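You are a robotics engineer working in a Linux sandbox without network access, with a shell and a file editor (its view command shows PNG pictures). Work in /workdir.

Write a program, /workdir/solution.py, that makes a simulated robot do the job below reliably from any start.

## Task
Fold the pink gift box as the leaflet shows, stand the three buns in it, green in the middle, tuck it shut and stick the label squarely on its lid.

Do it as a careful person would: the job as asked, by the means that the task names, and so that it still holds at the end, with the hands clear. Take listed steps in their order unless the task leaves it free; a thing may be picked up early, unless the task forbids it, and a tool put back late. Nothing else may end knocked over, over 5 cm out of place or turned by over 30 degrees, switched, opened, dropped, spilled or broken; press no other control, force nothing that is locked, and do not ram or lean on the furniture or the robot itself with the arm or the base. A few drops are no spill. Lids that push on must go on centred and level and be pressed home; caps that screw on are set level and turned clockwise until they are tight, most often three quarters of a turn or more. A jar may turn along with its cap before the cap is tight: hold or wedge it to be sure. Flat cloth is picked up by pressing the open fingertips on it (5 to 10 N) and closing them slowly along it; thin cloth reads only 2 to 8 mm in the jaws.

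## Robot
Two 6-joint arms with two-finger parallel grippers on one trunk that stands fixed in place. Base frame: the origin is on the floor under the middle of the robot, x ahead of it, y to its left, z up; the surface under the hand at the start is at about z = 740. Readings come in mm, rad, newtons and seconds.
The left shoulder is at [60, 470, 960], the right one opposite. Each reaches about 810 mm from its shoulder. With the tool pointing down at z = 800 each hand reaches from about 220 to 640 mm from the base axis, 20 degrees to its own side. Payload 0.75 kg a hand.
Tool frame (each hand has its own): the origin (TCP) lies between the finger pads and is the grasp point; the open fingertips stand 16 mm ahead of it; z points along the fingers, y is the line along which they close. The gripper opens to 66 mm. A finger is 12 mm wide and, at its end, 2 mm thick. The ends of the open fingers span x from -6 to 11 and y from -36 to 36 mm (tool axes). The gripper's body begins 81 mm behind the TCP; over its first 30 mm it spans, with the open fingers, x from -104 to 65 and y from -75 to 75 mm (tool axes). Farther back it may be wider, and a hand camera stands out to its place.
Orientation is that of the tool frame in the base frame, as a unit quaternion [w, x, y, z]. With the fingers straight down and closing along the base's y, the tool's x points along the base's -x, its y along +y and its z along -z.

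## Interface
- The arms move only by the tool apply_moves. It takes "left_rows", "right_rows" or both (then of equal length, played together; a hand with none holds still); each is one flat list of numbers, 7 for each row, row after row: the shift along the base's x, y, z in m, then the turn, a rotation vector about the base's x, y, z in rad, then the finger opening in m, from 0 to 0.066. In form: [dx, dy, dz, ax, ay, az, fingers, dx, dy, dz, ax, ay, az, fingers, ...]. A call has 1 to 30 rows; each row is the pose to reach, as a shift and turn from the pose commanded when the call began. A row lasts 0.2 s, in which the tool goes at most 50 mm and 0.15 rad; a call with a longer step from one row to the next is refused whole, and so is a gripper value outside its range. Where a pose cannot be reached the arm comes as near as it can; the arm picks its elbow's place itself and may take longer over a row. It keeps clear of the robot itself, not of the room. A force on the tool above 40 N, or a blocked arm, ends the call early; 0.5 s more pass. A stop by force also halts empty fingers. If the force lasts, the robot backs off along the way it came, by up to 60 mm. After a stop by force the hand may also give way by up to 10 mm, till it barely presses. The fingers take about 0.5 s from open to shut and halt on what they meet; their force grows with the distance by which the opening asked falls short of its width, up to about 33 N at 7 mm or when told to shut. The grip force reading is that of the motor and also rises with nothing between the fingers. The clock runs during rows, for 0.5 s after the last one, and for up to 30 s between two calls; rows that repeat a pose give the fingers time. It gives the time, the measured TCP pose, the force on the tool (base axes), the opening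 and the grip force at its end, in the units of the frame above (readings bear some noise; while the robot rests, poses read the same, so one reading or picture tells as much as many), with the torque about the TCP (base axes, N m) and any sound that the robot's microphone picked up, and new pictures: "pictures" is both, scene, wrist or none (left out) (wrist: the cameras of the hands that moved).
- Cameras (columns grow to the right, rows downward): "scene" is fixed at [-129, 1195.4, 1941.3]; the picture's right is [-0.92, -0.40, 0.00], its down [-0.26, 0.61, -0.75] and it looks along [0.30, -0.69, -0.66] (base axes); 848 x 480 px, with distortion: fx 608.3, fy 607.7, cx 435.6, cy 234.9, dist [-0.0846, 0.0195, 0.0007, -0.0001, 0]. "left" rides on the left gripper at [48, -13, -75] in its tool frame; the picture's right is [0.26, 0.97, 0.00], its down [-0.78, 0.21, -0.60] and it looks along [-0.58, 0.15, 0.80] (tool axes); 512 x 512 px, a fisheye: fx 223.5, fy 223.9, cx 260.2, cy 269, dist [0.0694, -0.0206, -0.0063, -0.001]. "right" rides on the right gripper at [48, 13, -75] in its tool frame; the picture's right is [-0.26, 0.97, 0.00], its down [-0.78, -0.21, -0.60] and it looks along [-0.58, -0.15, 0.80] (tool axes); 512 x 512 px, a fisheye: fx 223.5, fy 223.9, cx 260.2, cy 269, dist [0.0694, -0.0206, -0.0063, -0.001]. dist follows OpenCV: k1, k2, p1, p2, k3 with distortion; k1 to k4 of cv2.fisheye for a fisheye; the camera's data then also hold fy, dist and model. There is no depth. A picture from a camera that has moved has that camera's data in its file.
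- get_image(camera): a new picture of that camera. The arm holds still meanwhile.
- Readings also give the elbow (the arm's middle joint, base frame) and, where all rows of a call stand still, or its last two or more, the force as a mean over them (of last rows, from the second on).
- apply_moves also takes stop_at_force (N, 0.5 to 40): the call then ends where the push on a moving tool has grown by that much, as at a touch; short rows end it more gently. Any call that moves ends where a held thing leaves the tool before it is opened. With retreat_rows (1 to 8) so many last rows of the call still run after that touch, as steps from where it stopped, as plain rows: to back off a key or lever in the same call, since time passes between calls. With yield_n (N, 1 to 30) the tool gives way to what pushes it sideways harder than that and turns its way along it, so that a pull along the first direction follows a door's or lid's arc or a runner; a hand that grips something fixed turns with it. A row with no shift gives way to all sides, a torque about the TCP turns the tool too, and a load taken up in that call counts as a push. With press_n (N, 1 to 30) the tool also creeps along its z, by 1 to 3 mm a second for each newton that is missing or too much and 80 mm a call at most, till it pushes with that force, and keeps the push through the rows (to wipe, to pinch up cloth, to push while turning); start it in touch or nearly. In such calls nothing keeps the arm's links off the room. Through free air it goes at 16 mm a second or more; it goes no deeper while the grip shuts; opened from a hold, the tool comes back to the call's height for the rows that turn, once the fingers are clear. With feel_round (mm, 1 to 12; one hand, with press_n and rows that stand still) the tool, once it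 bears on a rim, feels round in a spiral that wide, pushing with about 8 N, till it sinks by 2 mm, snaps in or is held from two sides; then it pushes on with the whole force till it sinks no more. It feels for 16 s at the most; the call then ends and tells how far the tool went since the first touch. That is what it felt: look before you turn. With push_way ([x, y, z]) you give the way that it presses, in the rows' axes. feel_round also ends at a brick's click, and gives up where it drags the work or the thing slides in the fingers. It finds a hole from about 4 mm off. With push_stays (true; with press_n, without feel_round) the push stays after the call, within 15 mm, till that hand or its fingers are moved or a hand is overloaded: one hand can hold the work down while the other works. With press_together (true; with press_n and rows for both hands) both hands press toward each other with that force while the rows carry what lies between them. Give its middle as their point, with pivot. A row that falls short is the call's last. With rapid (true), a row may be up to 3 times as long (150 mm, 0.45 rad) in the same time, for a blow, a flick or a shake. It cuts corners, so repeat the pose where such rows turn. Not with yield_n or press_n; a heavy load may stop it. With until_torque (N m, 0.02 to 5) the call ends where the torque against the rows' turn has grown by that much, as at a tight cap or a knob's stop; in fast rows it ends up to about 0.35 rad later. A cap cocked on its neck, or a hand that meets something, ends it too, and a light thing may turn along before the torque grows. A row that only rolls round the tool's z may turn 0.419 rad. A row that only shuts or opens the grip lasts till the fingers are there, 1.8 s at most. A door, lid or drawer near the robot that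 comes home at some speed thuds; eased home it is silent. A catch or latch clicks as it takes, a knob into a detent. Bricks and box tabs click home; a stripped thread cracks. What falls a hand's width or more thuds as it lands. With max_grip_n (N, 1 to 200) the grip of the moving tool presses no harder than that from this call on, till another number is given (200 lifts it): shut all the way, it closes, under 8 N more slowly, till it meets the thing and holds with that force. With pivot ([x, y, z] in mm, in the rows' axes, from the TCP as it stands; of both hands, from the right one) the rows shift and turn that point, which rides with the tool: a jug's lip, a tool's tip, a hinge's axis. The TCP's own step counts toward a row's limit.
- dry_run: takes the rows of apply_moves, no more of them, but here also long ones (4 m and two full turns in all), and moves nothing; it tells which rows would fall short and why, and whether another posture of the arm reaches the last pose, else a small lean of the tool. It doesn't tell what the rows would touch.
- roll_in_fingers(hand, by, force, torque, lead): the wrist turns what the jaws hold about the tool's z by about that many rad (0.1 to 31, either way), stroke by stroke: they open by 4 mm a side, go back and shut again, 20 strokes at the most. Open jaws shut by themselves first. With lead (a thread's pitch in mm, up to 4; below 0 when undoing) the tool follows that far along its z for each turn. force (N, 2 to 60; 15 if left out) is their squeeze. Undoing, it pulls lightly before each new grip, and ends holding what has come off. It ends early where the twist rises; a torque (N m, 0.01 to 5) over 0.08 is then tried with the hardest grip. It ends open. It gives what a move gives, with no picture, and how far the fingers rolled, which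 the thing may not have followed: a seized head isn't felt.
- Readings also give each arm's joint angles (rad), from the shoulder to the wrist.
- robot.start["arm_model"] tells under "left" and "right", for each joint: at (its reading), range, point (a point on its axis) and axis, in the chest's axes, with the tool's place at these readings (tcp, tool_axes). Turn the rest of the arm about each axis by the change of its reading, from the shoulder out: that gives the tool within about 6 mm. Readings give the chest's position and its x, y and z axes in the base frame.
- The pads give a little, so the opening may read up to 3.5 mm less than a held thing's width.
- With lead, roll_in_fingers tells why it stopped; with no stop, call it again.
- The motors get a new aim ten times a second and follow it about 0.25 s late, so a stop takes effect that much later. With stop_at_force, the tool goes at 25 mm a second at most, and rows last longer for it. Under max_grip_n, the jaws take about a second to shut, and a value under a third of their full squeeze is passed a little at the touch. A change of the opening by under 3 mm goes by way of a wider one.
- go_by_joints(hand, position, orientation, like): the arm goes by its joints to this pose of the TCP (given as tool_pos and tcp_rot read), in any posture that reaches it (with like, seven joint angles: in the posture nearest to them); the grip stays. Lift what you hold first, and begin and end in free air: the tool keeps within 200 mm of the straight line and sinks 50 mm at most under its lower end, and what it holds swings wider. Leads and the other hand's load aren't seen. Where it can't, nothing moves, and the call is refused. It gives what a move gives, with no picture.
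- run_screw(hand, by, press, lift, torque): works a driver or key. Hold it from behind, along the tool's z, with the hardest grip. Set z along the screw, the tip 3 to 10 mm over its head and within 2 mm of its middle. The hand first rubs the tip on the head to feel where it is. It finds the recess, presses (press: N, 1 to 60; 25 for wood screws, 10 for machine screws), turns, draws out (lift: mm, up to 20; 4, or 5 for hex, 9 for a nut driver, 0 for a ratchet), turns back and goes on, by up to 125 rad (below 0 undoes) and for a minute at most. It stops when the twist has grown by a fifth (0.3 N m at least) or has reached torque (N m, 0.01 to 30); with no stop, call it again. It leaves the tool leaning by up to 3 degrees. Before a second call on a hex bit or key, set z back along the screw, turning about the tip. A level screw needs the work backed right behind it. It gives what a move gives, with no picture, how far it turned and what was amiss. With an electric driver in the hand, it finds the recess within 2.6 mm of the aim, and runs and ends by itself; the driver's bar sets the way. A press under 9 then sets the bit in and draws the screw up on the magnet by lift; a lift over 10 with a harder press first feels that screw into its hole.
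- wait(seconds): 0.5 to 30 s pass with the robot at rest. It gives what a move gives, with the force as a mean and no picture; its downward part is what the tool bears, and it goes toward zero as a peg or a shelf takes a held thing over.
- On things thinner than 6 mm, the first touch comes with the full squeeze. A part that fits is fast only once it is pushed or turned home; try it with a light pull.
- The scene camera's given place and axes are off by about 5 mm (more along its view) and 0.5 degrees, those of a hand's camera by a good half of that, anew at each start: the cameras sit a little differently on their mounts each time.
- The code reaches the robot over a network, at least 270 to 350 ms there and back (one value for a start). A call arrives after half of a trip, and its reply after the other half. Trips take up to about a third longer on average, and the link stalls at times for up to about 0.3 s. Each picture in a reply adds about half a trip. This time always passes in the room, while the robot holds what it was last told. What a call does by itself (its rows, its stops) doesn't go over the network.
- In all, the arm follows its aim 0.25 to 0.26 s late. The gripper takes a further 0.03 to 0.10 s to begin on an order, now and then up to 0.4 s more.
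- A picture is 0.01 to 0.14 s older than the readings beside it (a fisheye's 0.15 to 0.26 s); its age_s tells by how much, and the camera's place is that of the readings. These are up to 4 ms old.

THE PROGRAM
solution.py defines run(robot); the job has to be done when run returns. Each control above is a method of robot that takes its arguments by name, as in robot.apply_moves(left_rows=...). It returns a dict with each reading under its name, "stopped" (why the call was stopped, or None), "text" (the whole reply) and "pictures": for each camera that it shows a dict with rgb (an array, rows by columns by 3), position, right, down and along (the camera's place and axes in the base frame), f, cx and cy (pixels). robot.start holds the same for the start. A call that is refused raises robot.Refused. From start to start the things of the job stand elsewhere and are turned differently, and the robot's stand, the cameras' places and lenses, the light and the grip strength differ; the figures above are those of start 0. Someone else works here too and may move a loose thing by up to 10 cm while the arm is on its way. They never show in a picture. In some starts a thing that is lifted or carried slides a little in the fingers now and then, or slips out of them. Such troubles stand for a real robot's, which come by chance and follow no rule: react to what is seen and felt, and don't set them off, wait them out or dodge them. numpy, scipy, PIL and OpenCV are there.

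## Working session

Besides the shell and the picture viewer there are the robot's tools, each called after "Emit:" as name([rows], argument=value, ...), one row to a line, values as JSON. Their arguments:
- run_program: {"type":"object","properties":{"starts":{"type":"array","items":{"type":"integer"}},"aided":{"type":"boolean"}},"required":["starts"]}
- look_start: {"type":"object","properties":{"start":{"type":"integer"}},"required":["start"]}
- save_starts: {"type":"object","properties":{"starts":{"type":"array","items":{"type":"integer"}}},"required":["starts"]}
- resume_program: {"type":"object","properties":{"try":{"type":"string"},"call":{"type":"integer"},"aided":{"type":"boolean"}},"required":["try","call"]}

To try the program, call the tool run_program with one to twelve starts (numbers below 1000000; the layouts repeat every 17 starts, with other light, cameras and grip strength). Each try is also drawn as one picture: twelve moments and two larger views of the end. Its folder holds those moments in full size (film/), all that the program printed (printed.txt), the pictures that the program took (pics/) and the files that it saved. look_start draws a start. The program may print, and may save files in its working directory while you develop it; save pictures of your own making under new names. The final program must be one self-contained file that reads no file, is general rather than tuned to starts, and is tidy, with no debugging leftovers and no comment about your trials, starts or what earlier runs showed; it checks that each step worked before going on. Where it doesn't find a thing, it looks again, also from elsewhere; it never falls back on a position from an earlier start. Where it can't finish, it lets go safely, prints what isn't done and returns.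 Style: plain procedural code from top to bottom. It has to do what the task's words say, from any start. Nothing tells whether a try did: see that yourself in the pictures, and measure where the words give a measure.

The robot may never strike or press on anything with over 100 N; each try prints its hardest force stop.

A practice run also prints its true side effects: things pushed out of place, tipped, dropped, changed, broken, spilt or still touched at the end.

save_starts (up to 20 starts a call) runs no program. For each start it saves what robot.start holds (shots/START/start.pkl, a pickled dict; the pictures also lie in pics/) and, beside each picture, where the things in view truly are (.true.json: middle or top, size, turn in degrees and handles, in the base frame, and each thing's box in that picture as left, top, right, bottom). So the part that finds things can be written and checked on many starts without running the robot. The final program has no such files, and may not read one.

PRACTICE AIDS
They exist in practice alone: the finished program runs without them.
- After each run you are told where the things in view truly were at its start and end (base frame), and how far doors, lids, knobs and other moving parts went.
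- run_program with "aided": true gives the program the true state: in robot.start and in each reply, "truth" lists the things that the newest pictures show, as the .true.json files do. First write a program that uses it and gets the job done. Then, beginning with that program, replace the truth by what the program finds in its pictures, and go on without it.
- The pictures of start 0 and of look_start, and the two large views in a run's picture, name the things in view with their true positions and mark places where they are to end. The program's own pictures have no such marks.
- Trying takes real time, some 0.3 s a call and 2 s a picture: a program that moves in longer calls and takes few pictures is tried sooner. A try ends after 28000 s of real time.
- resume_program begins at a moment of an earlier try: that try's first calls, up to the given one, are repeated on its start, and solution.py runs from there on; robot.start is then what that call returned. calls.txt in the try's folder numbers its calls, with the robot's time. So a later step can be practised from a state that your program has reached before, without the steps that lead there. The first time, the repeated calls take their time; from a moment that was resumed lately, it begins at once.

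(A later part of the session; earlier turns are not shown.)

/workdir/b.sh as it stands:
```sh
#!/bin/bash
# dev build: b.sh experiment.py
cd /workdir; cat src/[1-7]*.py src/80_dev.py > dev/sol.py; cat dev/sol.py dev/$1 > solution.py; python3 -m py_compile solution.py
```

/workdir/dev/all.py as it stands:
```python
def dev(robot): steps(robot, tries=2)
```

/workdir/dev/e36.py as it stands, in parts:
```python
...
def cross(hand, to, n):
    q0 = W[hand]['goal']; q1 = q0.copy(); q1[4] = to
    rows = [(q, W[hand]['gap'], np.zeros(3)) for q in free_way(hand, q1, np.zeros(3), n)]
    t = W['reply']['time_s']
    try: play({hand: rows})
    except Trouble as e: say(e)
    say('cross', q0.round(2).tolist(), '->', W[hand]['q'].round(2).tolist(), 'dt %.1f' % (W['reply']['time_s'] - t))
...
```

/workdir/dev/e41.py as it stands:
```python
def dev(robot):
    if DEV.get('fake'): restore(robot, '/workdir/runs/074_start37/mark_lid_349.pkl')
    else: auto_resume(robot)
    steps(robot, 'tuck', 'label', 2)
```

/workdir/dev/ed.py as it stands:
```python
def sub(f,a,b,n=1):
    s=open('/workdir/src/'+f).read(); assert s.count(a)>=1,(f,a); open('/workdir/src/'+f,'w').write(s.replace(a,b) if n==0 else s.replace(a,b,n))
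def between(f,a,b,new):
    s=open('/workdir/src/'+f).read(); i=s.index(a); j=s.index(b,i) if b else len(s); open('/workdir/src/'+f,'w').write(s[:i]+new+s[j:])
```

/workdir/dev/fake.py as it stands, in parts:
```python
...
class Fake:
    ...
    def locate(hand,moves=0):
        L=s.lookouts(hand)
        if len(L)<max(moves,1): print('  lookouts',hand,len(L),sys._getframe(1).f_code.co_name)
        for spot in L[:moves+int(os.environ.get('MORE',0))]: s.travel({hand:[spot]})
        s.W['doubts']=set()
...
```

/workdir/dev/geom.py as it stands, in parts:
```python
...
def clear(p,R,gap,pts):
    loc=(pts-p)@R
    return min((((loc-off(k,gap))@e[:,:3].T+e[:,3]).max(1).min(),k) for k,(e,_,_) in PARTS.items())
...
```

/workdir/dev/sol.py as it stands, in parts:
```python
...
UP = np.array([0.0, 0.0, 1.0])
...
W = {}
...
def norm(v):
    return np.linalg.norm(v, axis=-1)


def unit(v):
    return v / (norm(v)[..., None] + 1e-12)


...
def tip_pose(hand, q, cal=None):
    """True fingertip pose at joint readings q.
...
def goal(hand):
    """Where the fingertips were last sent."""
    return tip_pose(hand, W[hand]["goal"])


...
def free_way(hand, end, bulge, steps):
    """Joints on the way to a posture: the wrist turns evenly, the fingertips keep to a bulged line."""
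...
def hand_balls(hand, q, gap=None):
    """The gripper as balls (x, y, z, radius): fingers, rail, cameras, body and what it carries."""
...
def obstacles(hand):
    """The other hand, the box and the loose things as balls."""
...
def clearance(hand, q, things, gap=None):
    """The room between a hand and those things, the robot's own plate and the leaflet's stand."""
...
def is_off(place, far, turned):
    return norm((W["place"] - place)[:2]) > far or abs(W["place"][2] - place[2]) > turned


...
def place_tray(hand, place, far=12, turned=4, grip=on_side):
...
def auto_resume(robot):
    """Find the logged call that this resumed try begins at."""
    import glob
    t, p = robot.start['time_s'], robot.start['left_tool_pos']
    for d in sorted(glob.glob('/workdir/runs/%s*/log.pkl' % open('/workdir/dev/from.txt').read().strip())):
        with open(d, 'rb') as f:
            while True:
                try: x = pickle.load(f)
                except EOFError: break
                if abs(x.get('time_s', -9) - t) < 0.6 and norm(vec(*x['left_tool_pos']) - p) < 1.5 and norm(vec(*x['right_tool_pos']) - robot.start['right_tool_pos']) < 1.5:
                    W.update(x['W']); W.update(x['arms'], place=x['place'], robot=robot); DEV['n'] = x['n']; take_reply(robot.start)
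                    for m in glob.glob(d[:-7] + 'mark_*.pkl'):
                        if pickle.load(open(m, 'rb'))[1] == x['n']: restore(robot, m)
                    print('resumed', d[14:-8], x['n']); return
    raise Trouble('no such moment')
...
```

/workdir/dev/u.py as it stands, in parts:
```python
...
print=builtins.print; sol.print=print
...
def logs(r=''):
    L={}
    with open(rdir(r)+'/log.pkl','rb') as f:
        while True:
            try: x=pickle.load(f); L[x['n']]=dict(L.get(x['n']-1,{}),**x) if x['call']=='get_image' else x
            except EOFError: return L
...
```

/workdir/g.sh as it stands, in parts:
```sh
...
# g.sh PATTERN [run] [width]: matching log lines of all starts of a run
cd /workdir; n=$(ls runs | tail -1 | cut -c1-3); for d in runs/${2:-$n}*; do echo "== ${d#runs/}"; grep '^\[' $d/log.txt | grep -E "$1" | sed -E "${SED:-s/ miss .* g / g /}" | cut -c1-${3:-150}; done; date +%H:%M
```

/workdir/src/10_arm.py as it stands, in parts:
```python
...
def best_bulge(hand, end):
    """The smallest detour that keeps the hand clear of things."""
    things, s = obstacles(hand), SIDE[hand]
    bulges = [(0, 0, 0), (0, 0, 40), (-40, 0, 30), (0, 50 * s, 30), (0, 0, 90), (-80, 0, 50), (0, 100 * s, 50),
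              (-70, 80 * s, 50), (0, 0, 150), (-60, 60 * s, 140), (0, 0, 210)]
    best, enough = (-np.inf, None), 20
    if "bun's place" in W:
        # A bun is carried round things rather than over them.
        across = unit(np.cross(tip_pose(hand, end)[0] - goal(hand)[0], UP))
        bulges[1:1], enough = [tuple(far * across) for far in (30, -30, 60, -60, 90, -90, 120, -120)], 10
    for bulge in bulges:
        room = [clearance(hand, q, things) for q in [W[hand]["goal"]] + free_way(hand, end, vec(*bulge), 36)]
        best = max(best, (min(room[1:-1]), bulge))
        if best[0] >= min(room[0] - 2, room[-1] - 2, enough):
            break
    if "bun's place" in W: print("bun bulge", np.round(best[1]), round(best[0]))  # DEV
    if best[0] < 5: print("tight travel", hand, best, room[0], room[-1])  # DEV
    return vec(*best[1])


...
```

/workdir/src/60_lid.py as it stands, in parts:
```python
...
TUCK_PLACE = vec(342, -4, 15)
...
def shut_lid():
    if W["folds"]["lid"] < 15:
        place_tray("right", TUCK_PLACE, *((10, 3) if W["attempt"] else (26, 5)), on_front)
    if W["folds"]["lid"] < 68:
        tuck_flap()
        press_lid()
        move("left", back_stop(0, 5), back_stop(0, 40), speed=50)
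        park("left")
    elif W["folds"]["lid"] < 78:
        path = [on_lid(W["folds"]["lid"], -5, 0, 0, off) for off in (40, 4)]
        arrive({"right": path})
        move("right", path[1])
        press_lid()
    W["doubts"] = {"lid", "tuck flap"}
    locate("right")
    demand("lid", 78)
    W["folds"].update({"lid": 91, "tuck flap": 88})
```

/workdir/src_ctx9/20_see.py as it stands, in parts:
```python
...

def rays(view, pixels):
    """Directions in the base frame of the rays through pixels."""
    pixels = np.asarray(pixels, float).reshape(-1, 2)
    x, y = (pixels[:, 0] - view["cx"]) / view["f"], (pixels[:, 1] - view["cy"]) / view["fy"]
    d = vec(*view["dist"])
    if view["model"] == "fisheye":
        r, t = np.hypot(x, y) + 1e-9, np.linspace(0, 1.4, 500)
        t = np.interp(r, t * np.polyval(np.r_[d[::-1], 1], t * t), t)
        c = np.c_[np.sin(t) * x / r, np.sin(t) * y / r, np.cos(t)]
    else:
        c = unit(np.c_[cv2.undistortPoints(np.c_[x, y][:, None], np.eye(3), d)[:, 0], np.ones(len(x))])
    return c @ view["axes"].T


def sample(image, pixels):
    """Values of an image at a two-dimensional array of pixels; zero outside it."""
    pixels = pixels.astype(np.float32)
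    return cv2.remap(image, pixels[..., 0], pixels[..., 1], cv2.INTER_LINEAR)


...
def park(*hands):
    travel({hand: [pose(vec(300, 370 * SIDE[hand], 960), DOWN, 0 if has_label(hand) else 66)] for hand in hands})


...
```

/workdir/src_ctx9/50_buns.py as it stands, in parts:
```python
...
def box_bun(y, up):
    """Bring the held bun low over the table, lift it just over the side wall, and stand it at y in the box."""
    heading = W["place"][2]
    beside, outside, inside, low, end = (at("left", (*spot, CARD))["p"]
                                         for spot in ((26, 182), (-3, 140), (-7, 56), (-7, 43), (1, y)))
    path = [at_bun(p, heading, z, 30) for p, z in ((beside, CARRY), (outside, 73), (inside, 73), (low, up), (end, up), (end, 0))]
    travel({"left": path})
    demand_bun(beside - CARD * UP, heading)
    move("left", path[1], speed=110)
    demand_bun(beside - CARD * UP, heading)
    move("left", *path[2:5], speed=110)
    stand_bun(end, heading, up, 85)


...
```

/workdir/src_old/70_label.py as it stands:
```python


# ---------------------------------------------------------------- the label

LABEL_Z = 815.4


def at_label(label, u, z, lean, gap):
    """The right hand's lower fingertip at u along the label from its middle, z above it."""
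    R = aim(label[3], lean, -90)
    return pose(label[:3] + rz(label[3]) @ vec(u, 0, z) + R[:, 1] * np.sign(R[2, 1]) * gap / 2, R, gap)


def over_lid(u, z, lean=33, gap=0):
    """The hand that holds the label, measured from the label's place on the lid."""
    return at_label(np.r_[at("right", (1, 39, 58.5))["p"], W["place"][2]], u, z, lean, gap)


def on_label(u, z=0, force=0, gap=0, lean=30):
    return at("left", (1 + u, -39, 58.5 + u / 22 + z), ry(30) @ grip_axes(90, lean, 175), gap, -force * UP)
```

```bash
cd /workdir && cat > /tmp/p.py <<'E'
import sys; sys.path.insert(0,'/workdir/dev')
from ed import *
sub('60_lid.py','''    if W["folds"]["lid"] < 15:
        place_tray("right", TUCK_PLACE, *((10, 3) if W["attempt"] else (26, 5)), on_front)
''','''    if W["folds"]["lid"] < 15 and is_off(TUCK_PLACE, *((12, 4) if W["attempt"] else (26, 5))):
        park("left")
        place_tray("right", TUCK_PLACE, grip=on_front)
        locate("right", 1)
''')
between('20_see.py','def rays(','def sample(','')
E
python3 /tmp/p.py; grep -n "rays" dev/*.py | grep -v "^dev/sol" | head -3;  ./b.sh e41.py; python3 dev/fake.py 3 2>&1 | cut -c1-200 | head -6; grep -h "bun bulge" /tmp/fake/2/log.txt | tr '\n' ';'; grep -n "def park" -A12 src/*.py; sed -n 1,25p dev/u.py
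```

```text
  352 carry_box:3<place_tray:4 4 rows: r FW -3 (3 f+)
  353 carry_box:5<place_tray:4 5 rows: r FW -4 (3 f+)
  358 travel:16<tuck_flap:11 18 rows: hands 19 (17 rail/f-)
  359 tuck_flap:12<shut_lid:6 3 rows: hands 17 (0 rail/f-); l BW 1 (2 f+); l L 2 (2 f+)
  360 tuck_flap:15<shut_lid:6 17 rows: l BW 1 (0 f+); l L 2 (7 f+); hands 20 (2 rail/f-)
  361 curl:1<tuck_flap:17 8 rows: l BW 1 (0 f+); l L 2 (0 f+)
[15] bun bulge [0 0 0] 40;[25] bun bulge [0 0 0] 33;[178] bun bulge [ 0  0 40] 14;[181] bun bulge [0 0 0] -2;[193] bun bulge [ 0 50 30] 18;[196] bun bulge [0 0 0] -2;[214] bun bulge [ 0  0 40] 17;[217] bun bulge [0 0 0] 3;src/20_see.py:207:def park(*hands):
src/20_see.py-208-    travel({hand: [pose(vec(300, 370 * SIDE[hand], 960), DOWN, 0 if has_label(hand) else 66)] for hand in hands})
src/20_see.py-209-
src/20_see.py-210-
src/20_see.py-211-def calibrate():
src/20_see.py-212-    """Look at the blank from several postures; this tells the arms' errors and the blank's place."""
src/20_see.py-213-    place = search_blank(view_of("scene", W["robot"].start))
src/20_see.py-214-    postures = [((370, 170, 950), 70, 10, 0), ((430, 170, 900), 130, 30, -20), ((270, 160, 900), 20, 35, 10),
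src/20_see.py-215-                ((330, 130, 860), 60, 35, 80), ((420, 150, 880), 95, 25, 160), ((330, 150, 870), 60, 20, -90),
src/20_see.py-216-                ((400, 130, 860), 60, 0, -20)]
src/20_see.py-217-    sights = []
src/20_see.py-218-    for (x, y, z), heading, lean, roll in postures:
src/20_see.py-219-        reply = travel({hand: [pose(vec(x, SIDE[hand] * y, z), aim(-SIDE[hand] * heading, lean, SIDE[hand] * roll), 66)]
import pickle, glob, sys
from PIL import Image, ImageDraw
from sol import *
import sol, builtins
print=builtins.print; sol.print=print
W['balance'] = dict(left=np.float32(1), right=np.float32(1), scene=np.float32(1))
def rdir(r): return r if '/' in str(r) else sorted(glob.glob('/workdir/runs/%s*'%r))[-1]
def logs(r=''):
    L={}
    with open(rdir(r)+'/log.pkl','rb') as f:
        while True:
            try: x=pickle.load(f); L[x['n']]=dict(L.get(x['n']-1,{}),**x) if x['call']=='get_image' else x
            except EOFError: return L
def usemark(r,name): W.update(pickle.load(open(rdir(r)+'/mark_%s.pkl'%name,'rb'))[0])
def sheet(ims,cols=3,path='/workdir/pics/a.png',size=None,names=None):
    ims=[i if isinstance(i,Image.Image) else Image.fromarray(np.ascontiguousarray(i)) for i in ims]
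    if size: ims=[i.resize((size,int(size*i.height/i.width)),Image.BICUBIC) for i in ims]
    w=max(i.width for i in ims); h=max(i.height for i in ims); cols=min(cols,len(ims))
    S=Image.new('RGB',(w*cols,h*((len(ims)+cols-1)//cols)))
    for k,i in enumerate(ims):
        S.paste(i,(w*(k%cols),h*(k//cols)))
        if names: ImageDraw.Draw(S).text((w*(k%cols)+3,h*(k//cols)+2),str(names[k]),fill=(255,255,0))
    S.save(path)
```

```bash
cd /workdir/dev && cat > bb.py <<'E'
from u import *
import glob
for d in sorted(glob.glob('/workdir/runs/074*'))[:12]:
    L=logs(d); out=[]
    for n in sorted(L):
        x=L[n]
        if n+1 in L and "bun's place" in x['W'] and "bun's place" in L[n+1]['W'] and x['call']=='apply_moves':
            W.clear(); W.update(x['W']); W.update(x['arms'],place=x['place'],reply=x)
            end=L[n+1]['arms']['left']['goal']
            a,b=goal('left')[0],tip_pose('left',end)[0]
            if norm((a-b)[:2])<30 or b[2]>775 or a[2]>775: continue
            things=obstacles('left'); across=unit(np.cross(b-a,UP)); r=[]
            for bulge in [np.zeros(3),12*UP,24*UP,40*UP]+[f*across for f in (30,-30,60,-60,90,-90)]:
                qs=[W['left']['goal']]+free_way('left',end,bulge,36)
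                room=np.array([clearance('left',q,things) for q in qs])
                if not r:
                    k=room[1:-1].argmin()+1; balls=hand_balls('left',qs[k]); D=cdist(balls[:,:3],things[:,:3])-things[:,3]-balls[:,3:]
                    i,j=np.unravel_index(D.argmin(),D.shape)
                    why='k%d ends %d %d %s'%(k,room[0],room[-1],'ball%d r%d'%(i,things[j,3]) if D.min()<room[k]+0.01 else 'plate/stand')
                r.append(int(room[1:-1].min()))
            if r[0]<10: print(d[-2:],n,a[:2].round(),r,why)
E
python3 bb.py
```

```text
34 265 [583. 389.] [-13, -12, -1, 7, -1, -23, -6, -22, -29, -36] k31 ends 70 16 ball8 r3
34 297 [413. 392.] [6, 12, 16, 16, 3, -15, -15, -26, -16, -23] k27 ends 92 16 ball8 r3
35 245 [425. 392.] [-18, -11, -2, 11, -35, -15, -20, -24, -16, -25] k13 ends 36 16 ball23 r28
36 250 [585. 391.] [-14, -10, 0, 9, 0, -21, -1, -22, -25, -37] k30 ends 73 19 ball8 r3
36 271 [282. 346.] [3, 10, 13, 14, -12, -12, -21, -13, -33, -18] k13 ends 15 16 plate/stand
36 322 [445. 320.] [-10, 0, 9, 17, 9, -16, -4, -26, -16, -32] k24 ends 89 17 ball8 r3
37 245 [576. 388.] [-14, -11, -1, 10, 1, -21, -13, -22, -33, -37] k30 ends 59 18 ball8 r3
37 265 [295. 337.] [9, 12, 15, 16, -9, -13, -20, -15, -24, -20] k25 ends 19 18 ball8 r3
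37 294 [425. 392.] [4, 10, 18, 18, 6, -14, -13, -26, -16, -24] k27 ends 103 18 ball8 r3
38 249 [494. 392.] [-13, -2, 5, 16, -20, -16, -34, -25, -18, -31] k29 ends 45 16 ball8 r3
39 264 [585. 393.] [-13, -12, -1, 7, -1, -23, -16, -22, -33, -35] k31 ends 74 17 ball8 r3
40 239 [524. 393.] [-15, -3, 5, 15, 0, -16, -24, -26, -34, -32] k29 ends 42 17 ball8 r3
41 266 [491. 392.] [-10, 0, 9, 18, 12, -15, -1, -26, -14, -29] k28 ends 41 20 ball8 r3
41 322 [588. 386.] [-13, -11, 0, 9, 0, -22, 6, -24, -2, -35] k27 ends 68 17 ball12 r3
42 268 [554. 393.] [-14, -9, 0, 12, 1, -19, -23, -24, -32, -36] k29 ends 75 17 ball8 r3
42 269 [309. 185.] [-14, -9, 0, 12, -19, 1, -24, -23, -36, -32] k7 ends 17 75 ball8 r3
43 228 [545. 391.] [-15, -4, 3, 13, -10, -18, -32, -26, -26, -34] k29 ends 72 16 ball8 r3
43 249 [284. 369.] [4, 11, 13, 12, -14, -12, -20, -16, -32, -35] k14 ends 18 13 plate/stand
44 243 [534. 389.] [-15, -4, 3, 13, 3, -18, -22, -25, -34, -34] k29 ends 73 17 ball8 r3
45 277 [422. 433.] [2, 8, 12, 12, 0, -14, -17, -25, -17, -23] k29 ends 54 12 ball8 r3
45 307 [531. 430.] [-14, -2, 5, 12, 6, -15, -5, -27, -15, -30] k30 ends 110 12 ball8 r3
```

```bash
cd /workdir/dev && sed -i 's/for bulge in \[np.zeros(3),12\*UP.*/for bulge in [np.zeros(3)]+[vec(*b) for b in ((0,30,0),(0,60,0),(0,90,0),(-20,40,0),(20,30,0),(0,-40,0),(0,0,15),(0,30,15),(0,60,15),(-20,40,15),(-40,0,15),(40,0,15))]:/' bb.py && python3 bb.py
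```

```text
34 265 [583. 389.] [-13, -7, 4, -16, 7, -16, -24, -9, 2, 10, 12, 1, -14] k31 ends 70 16 ball8 r3
34 297 [413. 392.] [6, 13, 17, 18, 9, -3, -4, 14, 17, 17, 8, -6, -12] k27 ends 92 16 ball8 r3
35 245 [425. 392.] [-18, -29, -34, -30, -33, -16, -11, -9, -16, -19, -19, -20, -13] k13 ends 36 16 ball23 r28
36 250 [585. 391.] [-14, -6, 7, -11, 10, -14, -22, -8, 3, 13, 14, 3, -14] k30 ends 73 19 ball8 r3
36 271 [282. 346.] [3, 6, 9, 12, 0, -1, 1, 11, 14, 16, 0, -7, -9] k13 ends 15 16 plate/stand
36 322 [445. 320.] [-10, 4, 16, 18, 10, -9, -15, 2, 12, 18, 10, -4, -12] k24 ends 89 17 ball8 r3
37 245 [576. 388.] [-14, -5, -3, -22, 0, -13, -23, -9, 3, 4, 7, 2, -14] k30 ends 59 18 ball8 r3
37 265 [295. 337.] [9, 13, 16, 18, 2, -3, 2, 13, 15, 17, 2, -7, -11] k25 ends 19 18 ball8 r3
37 294 [425. 392.] [4, 13, 19, 19, 11, -3, -7, 12, 18, 19, 10, -4, -12] k27 ends 103 18 ball8 r3
38 249 [494. 392.] [-13, -11, -27, -33, -28, -11, -14, 0, -3, -14, -16, -10, -13] k29 ends 45 16 ball8 r3
39 264 [585. 393.] [-13, -8, -5, -23, -2, -16, -24, -9, 1, 2, 4, 1, -14] k31 ends 74 17 ball8 r3
40 239 [524. 393.] [-15, 0, -10, -27, -10, -11, -14, -1, 8, -2, -2, 0, -13] k29 ends 42 17 ball8 r3
41 266 [491. 392.] [-10, 4, 14, 20, 14, -9, -15, 2, 11, 19, 13, 0, -12] k28 ends 41 20 ball8 r3
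41 322 [588. 386.] [-13, -6, 8, 18, 10, -13, -24, -8, 3, 14, 13, 2, -14] k27 ends 68 17 ball12 r3
42 268 [554. 393.] [-14, -4, -12, -28, -10, -12, -20, -8, 5, -3, -2, 1, -13] k29 ends 75 17 ball8 r3
42 269 [309. 185.] [-14, -4, -12, -28, -10, -12, -20, -8, 5, -3, -2, 1, -13] k7 ends 17 75 ball8 r3
43 228 [545. 391.] [-15, -3, -22, -33, -21, -12, -18, -3, 3, -11, -10, 0, -13] k29 ends 72 16 ball8 r3
43 249 [284. 369.] [4, 7, 10, 12, -1, -1, 2, 12, 14, 14, -2, -7, -10] k14 ends 18 13 plate/stand
44 243 [534. 389.] [-15, -2, -9, -26, -8, -12, -18, -3, 6, 0, 0, 0, -13] k29 ends 73 17 ball8 r3
45 277 [422. 433.] [2, 10, 13, 13, 5, -5, -7, 10, 12, 13, 4, -7, -13] k29 ends 54 12 ball8 r3
45 307 [531. 430.] [-14, 0, 10, 14, 8, -12, -15, 0, 7, 13, 7, -4, -12] k30 ends 110 12 ball8 r3
```

```bash
cd /workdir/dev && sed -i 's/for bulge in \[np.zeros(3)\]+.*/for bulge in [np.zeros(3)]+[vec(*b) for b in ((0,30,0),(0,60,0),(0,-40,0),(0,0,15),(0,30,15),(0,60,15),(0,0,28),(0,0,40))]+[f*across+8*UP for f in (50,-50,100,-100)]:/; s/            things=obstacles(.left.); across/            end=joints_for("left",b+(0,22,0),tip_pose("left",end)[1],end); things=obstacles("left"); across/' bb.py && python3 bb.py
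```

```text
34 265 [583. 389.] [-8, 7, -3, -12, 2, 13, 3, 11, 17, 0, -18, -26, -25] k31 ends 70 16 ball8 r3
35 245 [425. 392.] [-22, -31, -33, -4, -11, -18, -19, 0, 9, -18, -19, -16, -24] k15 ends 36 16 ball23 r28
36 250 [585. 391.] [-8, 9, 1, -13, 3, 15, 8, 12, 19, 3, -17, -26, -24] k31 ends 73 19 ball8 r3
36 271 [282. 346.] [3, 6, 9, 1, 11, 14, 16, 13, 14, -12, -10, -38, -14] k13 ends 15 16 plate/stand
36 322 [445. 320.] [0, 16, 18, -14, 10, 17, 18, 17, 17, 0, -16, -11, -23] k26 ends 89 17 ball8 r3
37 245 [576. 388.] [-7, 9, -10, -12, 2, 16, -2, 10, 18, -7, -17, -25, -24] k31 ends 59 18 ball8 r3
38 249 [494. 392.] [-1, -18, -31, -13, 7, -8, -18, 15, 15, -26, -16, -22, -22] k30 ends 45 16 ball8 r3
39 264 [585. 393.] [-8, 5, -16, -12, 2, 11, -6, 11, 17, -12, -18, -21, -24] k31 ends 74 17 ball8 r3
40 239 [524. 393.] [-1, 2, -17, -14, 7, 9, -7, 17, 17, -15, -15, -20, -21] k30 ends 42 17 ball8 r3
41 266 [491. 392.] [2, 16, 21, -14, 11, 20, 20, 20, 19, 3, -17, -22, -22] k30 ends 41 20 ball8 r3
41 322 [588. 386.] [-8, 9, 18, -11, 2, 16, 18, 11, 17, 9, -19, -6, -25] k31 ends 68 17 ball8 r3
42 268 [554. 393.] [-5, -2, -21, -14, 4, 5, -11, 12, 17, -18, -16, -16, -23] k31 ends 75 17 ball8 r3
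42 269 [309. 185.] [-15, -2, -16, -17, -3, 6, -6, 5, 14, -20, -16, -33, -18] k6 ends 17 95 ball8 r3
43 228 [545. 391.] [-3, -12, -29, -14, 6, -3, -16, 16, 16, -23, -15, -10, -22] k30 ends 72 16 ball8 r3
43 249 [284. 369.] [4, 6, 9, 1, 12, 14, 14, 12, 12, -12, -9, -38, -27] k15 ends 18 13 plate/stand
44 243 [534. 389.] [-3, 1, -18, -14, 6, 8, -8, 16, 17, -15, -16, -25, -21] k31 ends 73 17 ball8 r3
45 307 [531. 430.] [-1, 13, 14, -13, 8, 13, 13, 13, 12, -1, -16, -12, -22] k31 ends 110 12 ball8 r3
```

```bash
cd /workdir && cat > /tmp/p.py <<'E'
import sys; sys.path.insert(0,'/workdir/dev')
from ed import *
sub('10_arm.py','''        # A bun is carried round things rather than over them.
        across = unit(np.cross(tip_pose(hand, end)[0] - goal(hand)[0], UP))
        bulges[1:1], enough = [tuple(far * across) for far in (30, -30, 60, -60, 90, -90, 120, -120)], 10
''','''        # A bun is carried as low as it can be.
        bulges[1:1], enough = [(0, 30, 0), (0, 0, 15), (0, 30, 15), (0, 0, 28)], 7
''')
sub('50_buns.py','((26, 182), (-3, 140)','((32, 203), (-3, 140)')
E
python3 /tmp/p.py; ./b.sh all.py; ./f.sh 2 11; for n in 2 11; do grep -h 'bun bulge' /tmp/fake/$n/log.txt | sed -E 's/.*bulge //' | tr '\n' ';'; grep -h "bun" /tmp/fake/$n.txt | cut -c1-150; done; ./b.sh e41.py
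```

```text
2: fake ok 287 calls 873 s [326.  [9] side y [372.  45.   0.]; [260] label 52 
11: fake ok 297 calls 894 s [326.  [9] side y [372.  90.   0.]; [270] label 22 
[0 0 0] 40;[0 0 0] 33;[ 0  0 15] 12;[0 0 0] -2;[ 0 30  0] 9;[0 0 0] -2;[0 0 0] 16;[0 0 0] 3;  23 pick_bun:16<pick_bun:1 4 rows: l leaflet 8 (3 f-)
  24 pick_bun:19<pick_bun:1 1 rows: l leaflet 8 (0 f+)
  179 travel:16<box_bun:6 18 rows: l plate 12 (2 rail)
  181 box_bun:10<box_buns:18 11 rows: l TF -2 (10 cam)
  182 travel:16<stand_bun:2 2 rows: l TF -2 (0 cam)
  183 stand_bun:7<stand_bun:0 2 rows: l TF -2 (0 cam); l L 3 (1 cam)
  184 stand_bun:11<stand_bun:0 1 rows: l L 3 (0 cam); l TF -1 (0 cam)
  185 stand_bun:12<stand_bun:0 9 rows: l TF -2 (0 cam)
  196 box_bun:10<box_buns:18 8 rows: l TF -2 (7 cam)
  197 travel:16<stand_bun:2 2 rows: l TF -2 (0 cam)
  198 stand_bun:7<stand_bun:0 2 rows: l TF -2 (0 cam); l L 3 (1 cam)
  199 stand_bun:11<stand_bun:0 1 rows: l L 3 (0 cam); l TF -1 (0 cam)
  200 stand_bun:12<stand_bun:0 9 rows: l TF -2 (0 cam)
  204 spread_buns:3<spread_buns:1 6 rows: l TF -2 (5 cam)
  205 spread_buns:6<spread_buns:1 7 rows: l TF -2 (3 cam); l bun -2 (6 f-)
  206 spread_buns:7<spread_buns:1 6 rows: l TF -2 (0 cam)
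  219 stand_bun:7<stand_bun:0 6 rows: l TF -2 (4 cam); l L 3 (5 cam)
  220 stand_bun:11<stand_bun:0 1 rows: l L 3 (0 cam); l TF -1 (0 cam)
  221 stand_bun:12<stand_bun:0 9 rows: l TF -2 (0 cam)
[0 0 0] 101;[0 0 0] 32;[0 0 0] 41;[0 0 0] 13;[0 0 0] -2;[0 0 0] 18;[0 0 0] -2;[ 0 30  0] 13;[0 0 0] 3;  191 box_bun:10<box_buns:18 11 rows: l TF -2 (10 cam)
  192 travel:16<stand_bun:2 2 rows: l TF -2 (0 cam)
  193 stand_bun:7<stand_bun:0 2 rows: l TF -2 (0 cam); l L 3 (1 cam)
  194 stand_bun:11<stand_bun:0 1 rows: l L 3 (0 cam); l TF -1 (0 cam)
  195 stand_bun:12<stand_bun:0 9 rows: l TF -2 (0 cam)
  206 box_bun:10<box_buns:18 8 rows: l TF -2 (7 cam)
  207 travel:16<stand_bun:2 2 rows: l TF -2 (0 cam)
  208 stand_bun:7<stand_bun:0 2 rows: l TF -2 (0 cam); l L 3 (1 cam)
  209 stand_bun:11<stand_bun:0 1 rows: l L 3 (0 cam); l TF -1 (0 cam)
  210 stand_bun:12<stand_bun:0 9 rows: l TF -2 (0 cam)
  214 spread_buns:3<spread_buns:1 6 rows: l TF -2 (5 cam)
  215 spread_buns:6<spread_buns:1 7 rows: l TF -2 (3 cam); l bun -2 (6 f-)
  216 spread_buns:7<spread_buns:1 6 rows: l TF -2 (0 cam)
  229 stand_bun:7<stand_bun:0 6 rows: l TF -2 (4 cam); l L 3 (5 cam)
  230 stand_bun:11<stand_bun:0 1 rows: l L 3 (0 cam); l TF -1 (0 cam)
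  231 stand_bun:12<stand_bun:0 9 rows: l TF -2 (0 cam)
```

Emit:
resume_program(try="074_start37", call=349, aided=true)

```text
start 37: the program ran to its end; ended at 1100 s after 75 calls; force stops 0; side effects: none; picture: runs/076_start37/film.png
truly, at the start (base frame, mm): pink gift box middle [334.0, 21.0, 741.0], turned -113.0 degrees; purple cased bun middle [291.0, 332.0, 759.0], turned -121.0 degrees; green cased bun middle [414.0, 332.0, 759.0], turned -20.0 degrees; purple cased bun middle [573.0, 296.0, 759.0], turned 41.0 degrees; order label middle [417.0, -360.0, 815.0], turned -84.0 degrees; pink gift box left inner wall middle [411.0, 202.0, 741.0], turned to -0.0 degrees (shut 90.0, open 0.0); pink gift box left wall top middle [399.0, 173.0, 741.0], turned to -0.0 degrees (shut 90.0, open 0.0); pink gift box left outer wall middle [386.0, 143.0, 741.0], turned to -0.0 degrees (shut 90.0, open 0.0); pink gift box left front ear middle [309.0, 165.0, 741.0], turned to -0.0 degrees (shut 90.0, open 0.0); pink gift box left back ear middle [455.0, 103.0, 741.0], turned to 0.0 degrees (shut 90.0, open 0.0); pink gift box left lid wing middle [525.0, 62.0, 741.0], turned to 0.0 degrees (shut 90.0, open 0.0); pink gift box right outer wall middle [282.0, -101.0, 741.0], turned to -0.0 degrees (shut 90.0, open 0.0); pink gift box right front ear middle [214.0, -61.0, 741.0], turned to -0.0 degrees (shut 90.0, open 0.0); pink gift box front wall middle [260.0, 52.0, 741.0], turned to 0.0 degrees (shut 90.0, open 0.0); pink gift box right wall top middle [270.0, -131.0, 741.0], turned to -0.0 degrees (shut 90.0, open 0.0); pink gift box right back ear middle [359.0, -123.0, 741.0], turned to 0.0 degrees (shut 90.0, open 0.0)
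truly, at the end (base frame, mm): order label middle [349.0, -44.0, 799.0], turned -76.0 degrees; label feeder middle [465.0, -356.0, 777.0], turned -84.0 degrees; pink gift box right wall top middle [360.0, -103.0, 800.0], turned to 85.9 degrees (shut 90.0, open 0.0); pink gift box right front ear middle [329.0, -111.0, 771.0], turned to 89.4 degrees (shut 90.0, open 0.0); pink gift box left wall top middle [310.0, 91.0, 800.0], turned to 90.4 degrees (shut 90.0, open 0.0); pink gift box right outer wall middle [361.0, -106.0, 771.0], turned to 89.5 degrees (shut 90.0, open 0.0); pink gift box right inner wall middle [359.0, -99.0, 772.0], turned to 93.4 degrees (shut 90.0, open 0.0); pink gift box right lid wing middle [359.0, -95.0, 776.0], turned to 89.6 degrees (shut 90.0, open 0.0); pink gift box left outer wall middle [309.0, 94.0, 771.0], turned to 89.5 degrees (shut 90.0, open 0.0); pink gift box left inner wall middle [311.0, 88.0, 771.0], turned to 88.9 degrees (shut 90.0, open 0.0); pink gift box left lid wing middle [313.0, 84.0, 776.0], turned to 89.6 degrees (shut 90.0, open 0.0); pink gift box left front ear middle [279.0, 83.0, 771.0], turned to 89.4 degrees (shut 90.0, open 0.0); pink gift box front wall middle [282.0, -20.0, 770.0], turned to 83.8 degrees (shut 90.0, open 0.0); pink gift box lid middle [335.0, -6.0, 797.0], turned to 91.3 degrees (shut 90.0, open 0.0); pink gift box tuck flap middle [288.0, -18.0, 769.0], turned to 88.1 degrees (shut 90.0, open 0.0); pink gift box back wall middle [384.0, 7.0, 771.0], turned to 91.3 degrees (shut 90.0, open 0.0)
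truly, parts that move: pink gift box left inner wall turns from 90 (shut) to 0 (open) degrees: -0 at the start, -0 to 109.1 on the way, 88.9 at the end; pink gift box left wall top turns from 90 (shut) to 0 (open) degrees: -0 at the start, -0.3 to 98.2 on the way, 90.4 at the end; pink gift box left outer wall turns from 90 (shut) to 0 (open) degrees: -0 at the start, -0.1 to 90.4 on the way, 89.5 at the end; pink gift box left front ear turns from 90 (shut) to 0 (open) degrees: -0 at the start, -29.5 to 144.6 on the way, 89.4 at the end; pink gift box left back ear turns from 90 (shut) to 0 (open) degrees: 0 at the start, -16.8 to 139.2 on the way, 89.4 at the end; pink gift box left lid wing turns from 90 (shut) to 0 (open) degrees: 0 at the start, -10.8 to 152.2 on the way, 89.6 at the end; pink gift box right outer wall turns from 90 (shut) to 0 (open) degrees: -0 at the start, -0.3 to 93.6 on the way, 89.5 at the end; pink gift box right front ear turns from 90 (shut) to 0 (open) degrees: -0 at the start, -29.5 to 143.1 on the way, 89.4 at the end
```

```bash
cd /workdir && grep '^\[' runs/076_start37/log.txt | sed -E 's/ miss .* g / g /' | cut -c1-150 | head -40; cat src/70_label.py
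```

```text
[348] resumed 074_start37 348
[355] see r 1 q0.83 [347  -3  15] err [-0.4  0.2  0.3] s0.5 RLW=88/90~5
[357] see r 2 q0.83 [347  -3  15] err [-0.4  0.2  0.4] s0.3 RLW=92/90~1
[359] see r 1 q0.86 [347  -3  15] err [-0.2  0.1  0.4] s0.6 
[364] stop l g 0.0 | 345 -2 741 h15 t0 BW=91 FW=84 LBE=89 LFE=89 LIW=89 LLW=90 LOW=90 LWT=90 RBE=89 TF=45
[365] lid down r g 53.9 | 343 -2 741 h15 t0 L=49 RLW=90 RWT=86 TF=57
[366] curl r g 37.8 | 345 -1 741 h15 t0 TF=115
[366]  l g 0.0 | 345 -1 741 h15 t0 
[367] curl r g 43.8 | 343 -2 741 h16 t0 L=62 TF=119
[367]  l g 0.0 | 343 -2 741 h16 t0 
[369] shut r g 42.7 | 336 -3 741 h15 t0 L=91 TF=89
[375] see r 1 q0.89 [337  -5  15] err [-1.4 -0.6 -0. ] s1.5 L=81/91~2 TF=90/88~14
[377] see r 2 q0.92 [337  -5  15] err [-0.8 -0.4  0.2] s0.6 L=90/91~1 TF=86/88~1
[377] MARK tuck call 377 t 999.7 real 836
[379] label (array([ 418.6, -361.4,  815.4]), 5.4)
[381] label 52 (array([ 418.5, -361.7,  815.4]), 6.675000000000001)
[388] picked [(array([  11.2, -368. ,  142. ]), np.float64(-9.001968153144086), 40, [860.0, 905.0])]
[391] see l 1 q0.89 [338  -4  15] err [-0.1  0.7 -0.1] s0.6 
[396] held 24.646548802535666 2.030598115459987 -0.75
[406] laid [(array([  1.7, -41.5,  59. ]), np.float64(-0.5893211883197331), 3, [797.0, 801.0])]
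[411] see a 1 q0.81 [337  -7  15] err [-0.4 -0.5  0.4] s1.1 
[414] pressed r g 66.1 | 335 -6 741 h15 t0 RFE=89 RIW=93 ROW=90
[416] label seen (array([  1.2, -42.3,  58.5]), -0.7250000000000001)
[416] end [(array([  2.4, -42.7,  59. ]), np.float64(-0.5893211883197331), 3, [797.0, 801.0])]
[416] MARK label call 416 t 1084.7 real 953
[423] final l g 65.8 | None BW=91 FW=84 LFE=89 LIW=89 LLW=90 LOW=90 LWT=90 L=91 RFE=89 RIW=93 RLW=90 ROW=90 RWT=86 TF=88
[423] real 965


# ---------------------------------------------------------------- the label
# A label's place is its middle and its heading: the way from its free end to its purple disc.

LABEL_Y = 39


def survey_label():
    """Find the label on its feeder, and keep the feeder as an obstacle."""
    for x, y in ((420, -350), (330, -380), (510, -350), (420, -460), (420, -240)):
        travel({"right": [over_table("right", x, y)]})
        found = find_label(look("right"), vec(x, y, LABEL_Z), np.eye(3), 220)
        print("label", found)  # DEV
        if found:
            middle, heading = found
            W["things"]["feeder"] = np.array([np.r_[middle + rz(heading) @ vec(47.5 + u, v, z), 12] for z in (-11, -33, -55)
                                              for u in range(-50, 51, 20) for v in range(-50, 51, 20)])
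            return np.r_[middle, heading]
    raise Trouble("the label is not seen on its feeder")


def at_label(label, u, z, lean, gap):
    """The right hand's lower fingertip at u along the label from its middle, z above it."""
    R = aim(label[3], lean, -90)
    return pose(label[:3] + rz(label[3]) @ vec(u, 0, z) + R[:, 1] * np.sign(R[2, 1]) * gap / 2, R, gap)


def best_lean(leans, path_for):
    """The first lean at which the right hand follows a path, clear of the robot's plate."""
    for lean in leans:
        path = path_for(lean)
        try:
            rows = plan({"right": path}, 100, {"right": posture_for("right", path)})["right"]
        except Trouble:
            continue
        if all(abs(q[4]) > 0.15 and clearance("right", q, np.zeros((1, 4)), gap) > 7 for q, gap, _ in rows):
            return lean
    raise Trouble("the label is out of reach")


def peel_path(label, lean):
    """A finger goes under the label's free end and bends it up to the jaws' slant; then they shut."""
    rise, wide = 13 * cos(lean), max(28, 19 / sin(lean))
    touch = vec(-35, 0) + 10 * vec(sin(lean), -cos(lean))
    under = touch - 4 * vec(cos(lean), sin(lean))
    return [at_label(label, u, z, lean, gap) for u, z, gap in (
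        (-46, 40, wide), (-44, 8, wide), (-42, under[1], wide), (*under, wide), (*touch, wide),
        (touch[0] + 1, rise - 7, wide), (-25, rise, 0), (-16, 30, 0), (5, 80, 0))]


def pick_label():
    label = survey_label()
    lean = best_lean((52, 46, 40, 34, 28, 22, 58), lambda lean: peel_path(label, lean))
    travel({"right": peel_path(label, lean)})
    found = find_label(look("right"), label[:3], np.eye(3), 70)
    print("label", lean, found)  # DEV
    if not found or norm(found[0] - label[:3]) > 12:
        raise Trouble("the label is no longer where it was")
    path = peel_path(np.r_[found], lean)
    move("right", *path[1:3])
    settle("right", within=1.4)
    move("right", *path[3:6], speed=22)
    # The jaws answer sooner than the arm, so they shut only once the finger is under the label, and slowly.
    move("right", path[6], speed=10, hold=2)
    move("right", *path[7:], speed=22)
    tlabel("picked")  # DEV
    left_behind = find_label(look("right"), found[0], np.eye(3), 70)
    if left_behind and norm(left_behind[0] - found[0]) < 45:
        raise Trouble("the label has not come off its feeder")
    W["label"] = "in hand"


def label_place():
    return np.r_[on_label("right", 0)["p"], W["place"][2]]


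def on_label(hand, u, z=0, force=0, gap=0):
    """Fingertips over the label's place on the lid; the left hand leans out of the right one's way."""
    lean = 30 * (hand == "left")
    point = (2 + u, -LABEL_Y * SIDE[hand], 58.5 + u / 22 + z)
    return at(hand, point, ry(lean) @ grip_axes(90, lean, 175), gap, -force * UP)


def lay_path(place, lean, free):
    """The label's far edge meets the lid first; the rest is rolled down, and the finger peeled off it."""
    touch = vec(35 - free * sin(lean), free * cos(lean))
    steps = [touch + (0, 36), touch + (0, 7), touch + (0, 1)]
    steps += [touch + (vec(39 - free, 10) - touch) * part for part in ((0.38, 0.2), (0.67, 0.48), (0.88, 0.75), (1, 1))]
    return ([at_label(place, u, z, lean, 0) for u, z in steps]
            + [at_label(place, u - free, z, lean - less, 14) for u, z, less in ((39, 10, 0), (28, 10, 0), (18, 12, 5), (10, 30, 5))])


def lay_label():
    place = label_place()
    lean = best_lean((33, 27, 21, 15), lambda lean: lay_path(place, lean, 60))
    travel({"right": lay_path(place, lean, 60)})
    arrive({"left": [on_label("left", 80, 45, gap=66), on_label("left", 18)]})
    p, R = tip("right")
    face = R[:, 1] * np.sign(R[2, 1])
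    axes = np.c_[R[:, 2], np.cross(face, R[:, 2]), face]
    found = find_label(look("left"), p, axes, 80)
    if not found:
        move("left", on_label("left", 60, 75))
        found = find_label(look("left"), p, axes, 80)
    if not found:
        raise Trouble("the label is not seen between the fingers")
    along, aside, _ = (found[0] - p) @ axes @ rz(found[1])
    print("held", along, aside, found[1])  # DEV
    path = lay_path(place, lean, along + 35)
    for point in path:
        point["p"] = point["p"] - aside * rz(place[3])[:, 1]
        point["R"] = point["R"] @ turn(-np.radians(found[1]) * face @ R)
    move("right", path[1])
    settle("right")
    W["label"] = "laid"
    move("right", *path[2:7], speed=20)
    move("left", on_label("left", 40, 20), on_label("left", 18, 8))
    settle("left")
    move("left", on_label("left", 18), on_label("left", 18, 0, 5), speed=30)
    move("right", *path[7:], speed=20)
    tlabel("laid")  # DEV
    move("right", pose(path[-1]["p"] + vec(0, -60, 50)))
    move("left", on_label("left", 18), on_label("left", 18, 20))


def press_label():
    path = [on_label("right", u, z, force, 26) for u in np.linspace(29, -31, 7)
            for z, force in ((7, 0), (1, 0), (0, 6), (0, 6), (1, 0), (7, 0))]
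    park("left")
    arrive({"right": [on_label("right", 29, 20, 0, 26)] + path[:3]})
    settle("right", within=1.5)
    move("right", *path, on_label("right", -31, 60, 0, 66), speed=60)
    where("right", "pressed")  # DEV


def check_label():
    """See that the label lies squarely on its place."""
    place = label_place()
    for up in (60, 100):
        travel({"right": [on_label("right", 0, up, 0, 66)]})
        found = find_label(look("right"), place[:3], rz(place[3]), 100)
        print("label seen", found and (in_box("left", found[0]), found[1]))  # DEV
        if found:
            off = norm(found[0] - place[:3])
            if off > 8 or abs(found[1]) > 6:
                print("The label lies %.0f mm and %.0f degrees off its place." % (off, abs(found[1])))
            return
    raise Trouble("the label is not seen on the lid")


def stick_label():
    if W["label"] == "on its feeder":
        pick_label()
    if W["label"] == "in hand":
        locate("left", 1)
        park("left")
        lay_label()
    press_label()
    check_label()
    tlabel("end")  # DEV
```

```bash
cd /workdir && ./b.sh all.py && cp -r src src_ctx10
```

```text
(no output)
```

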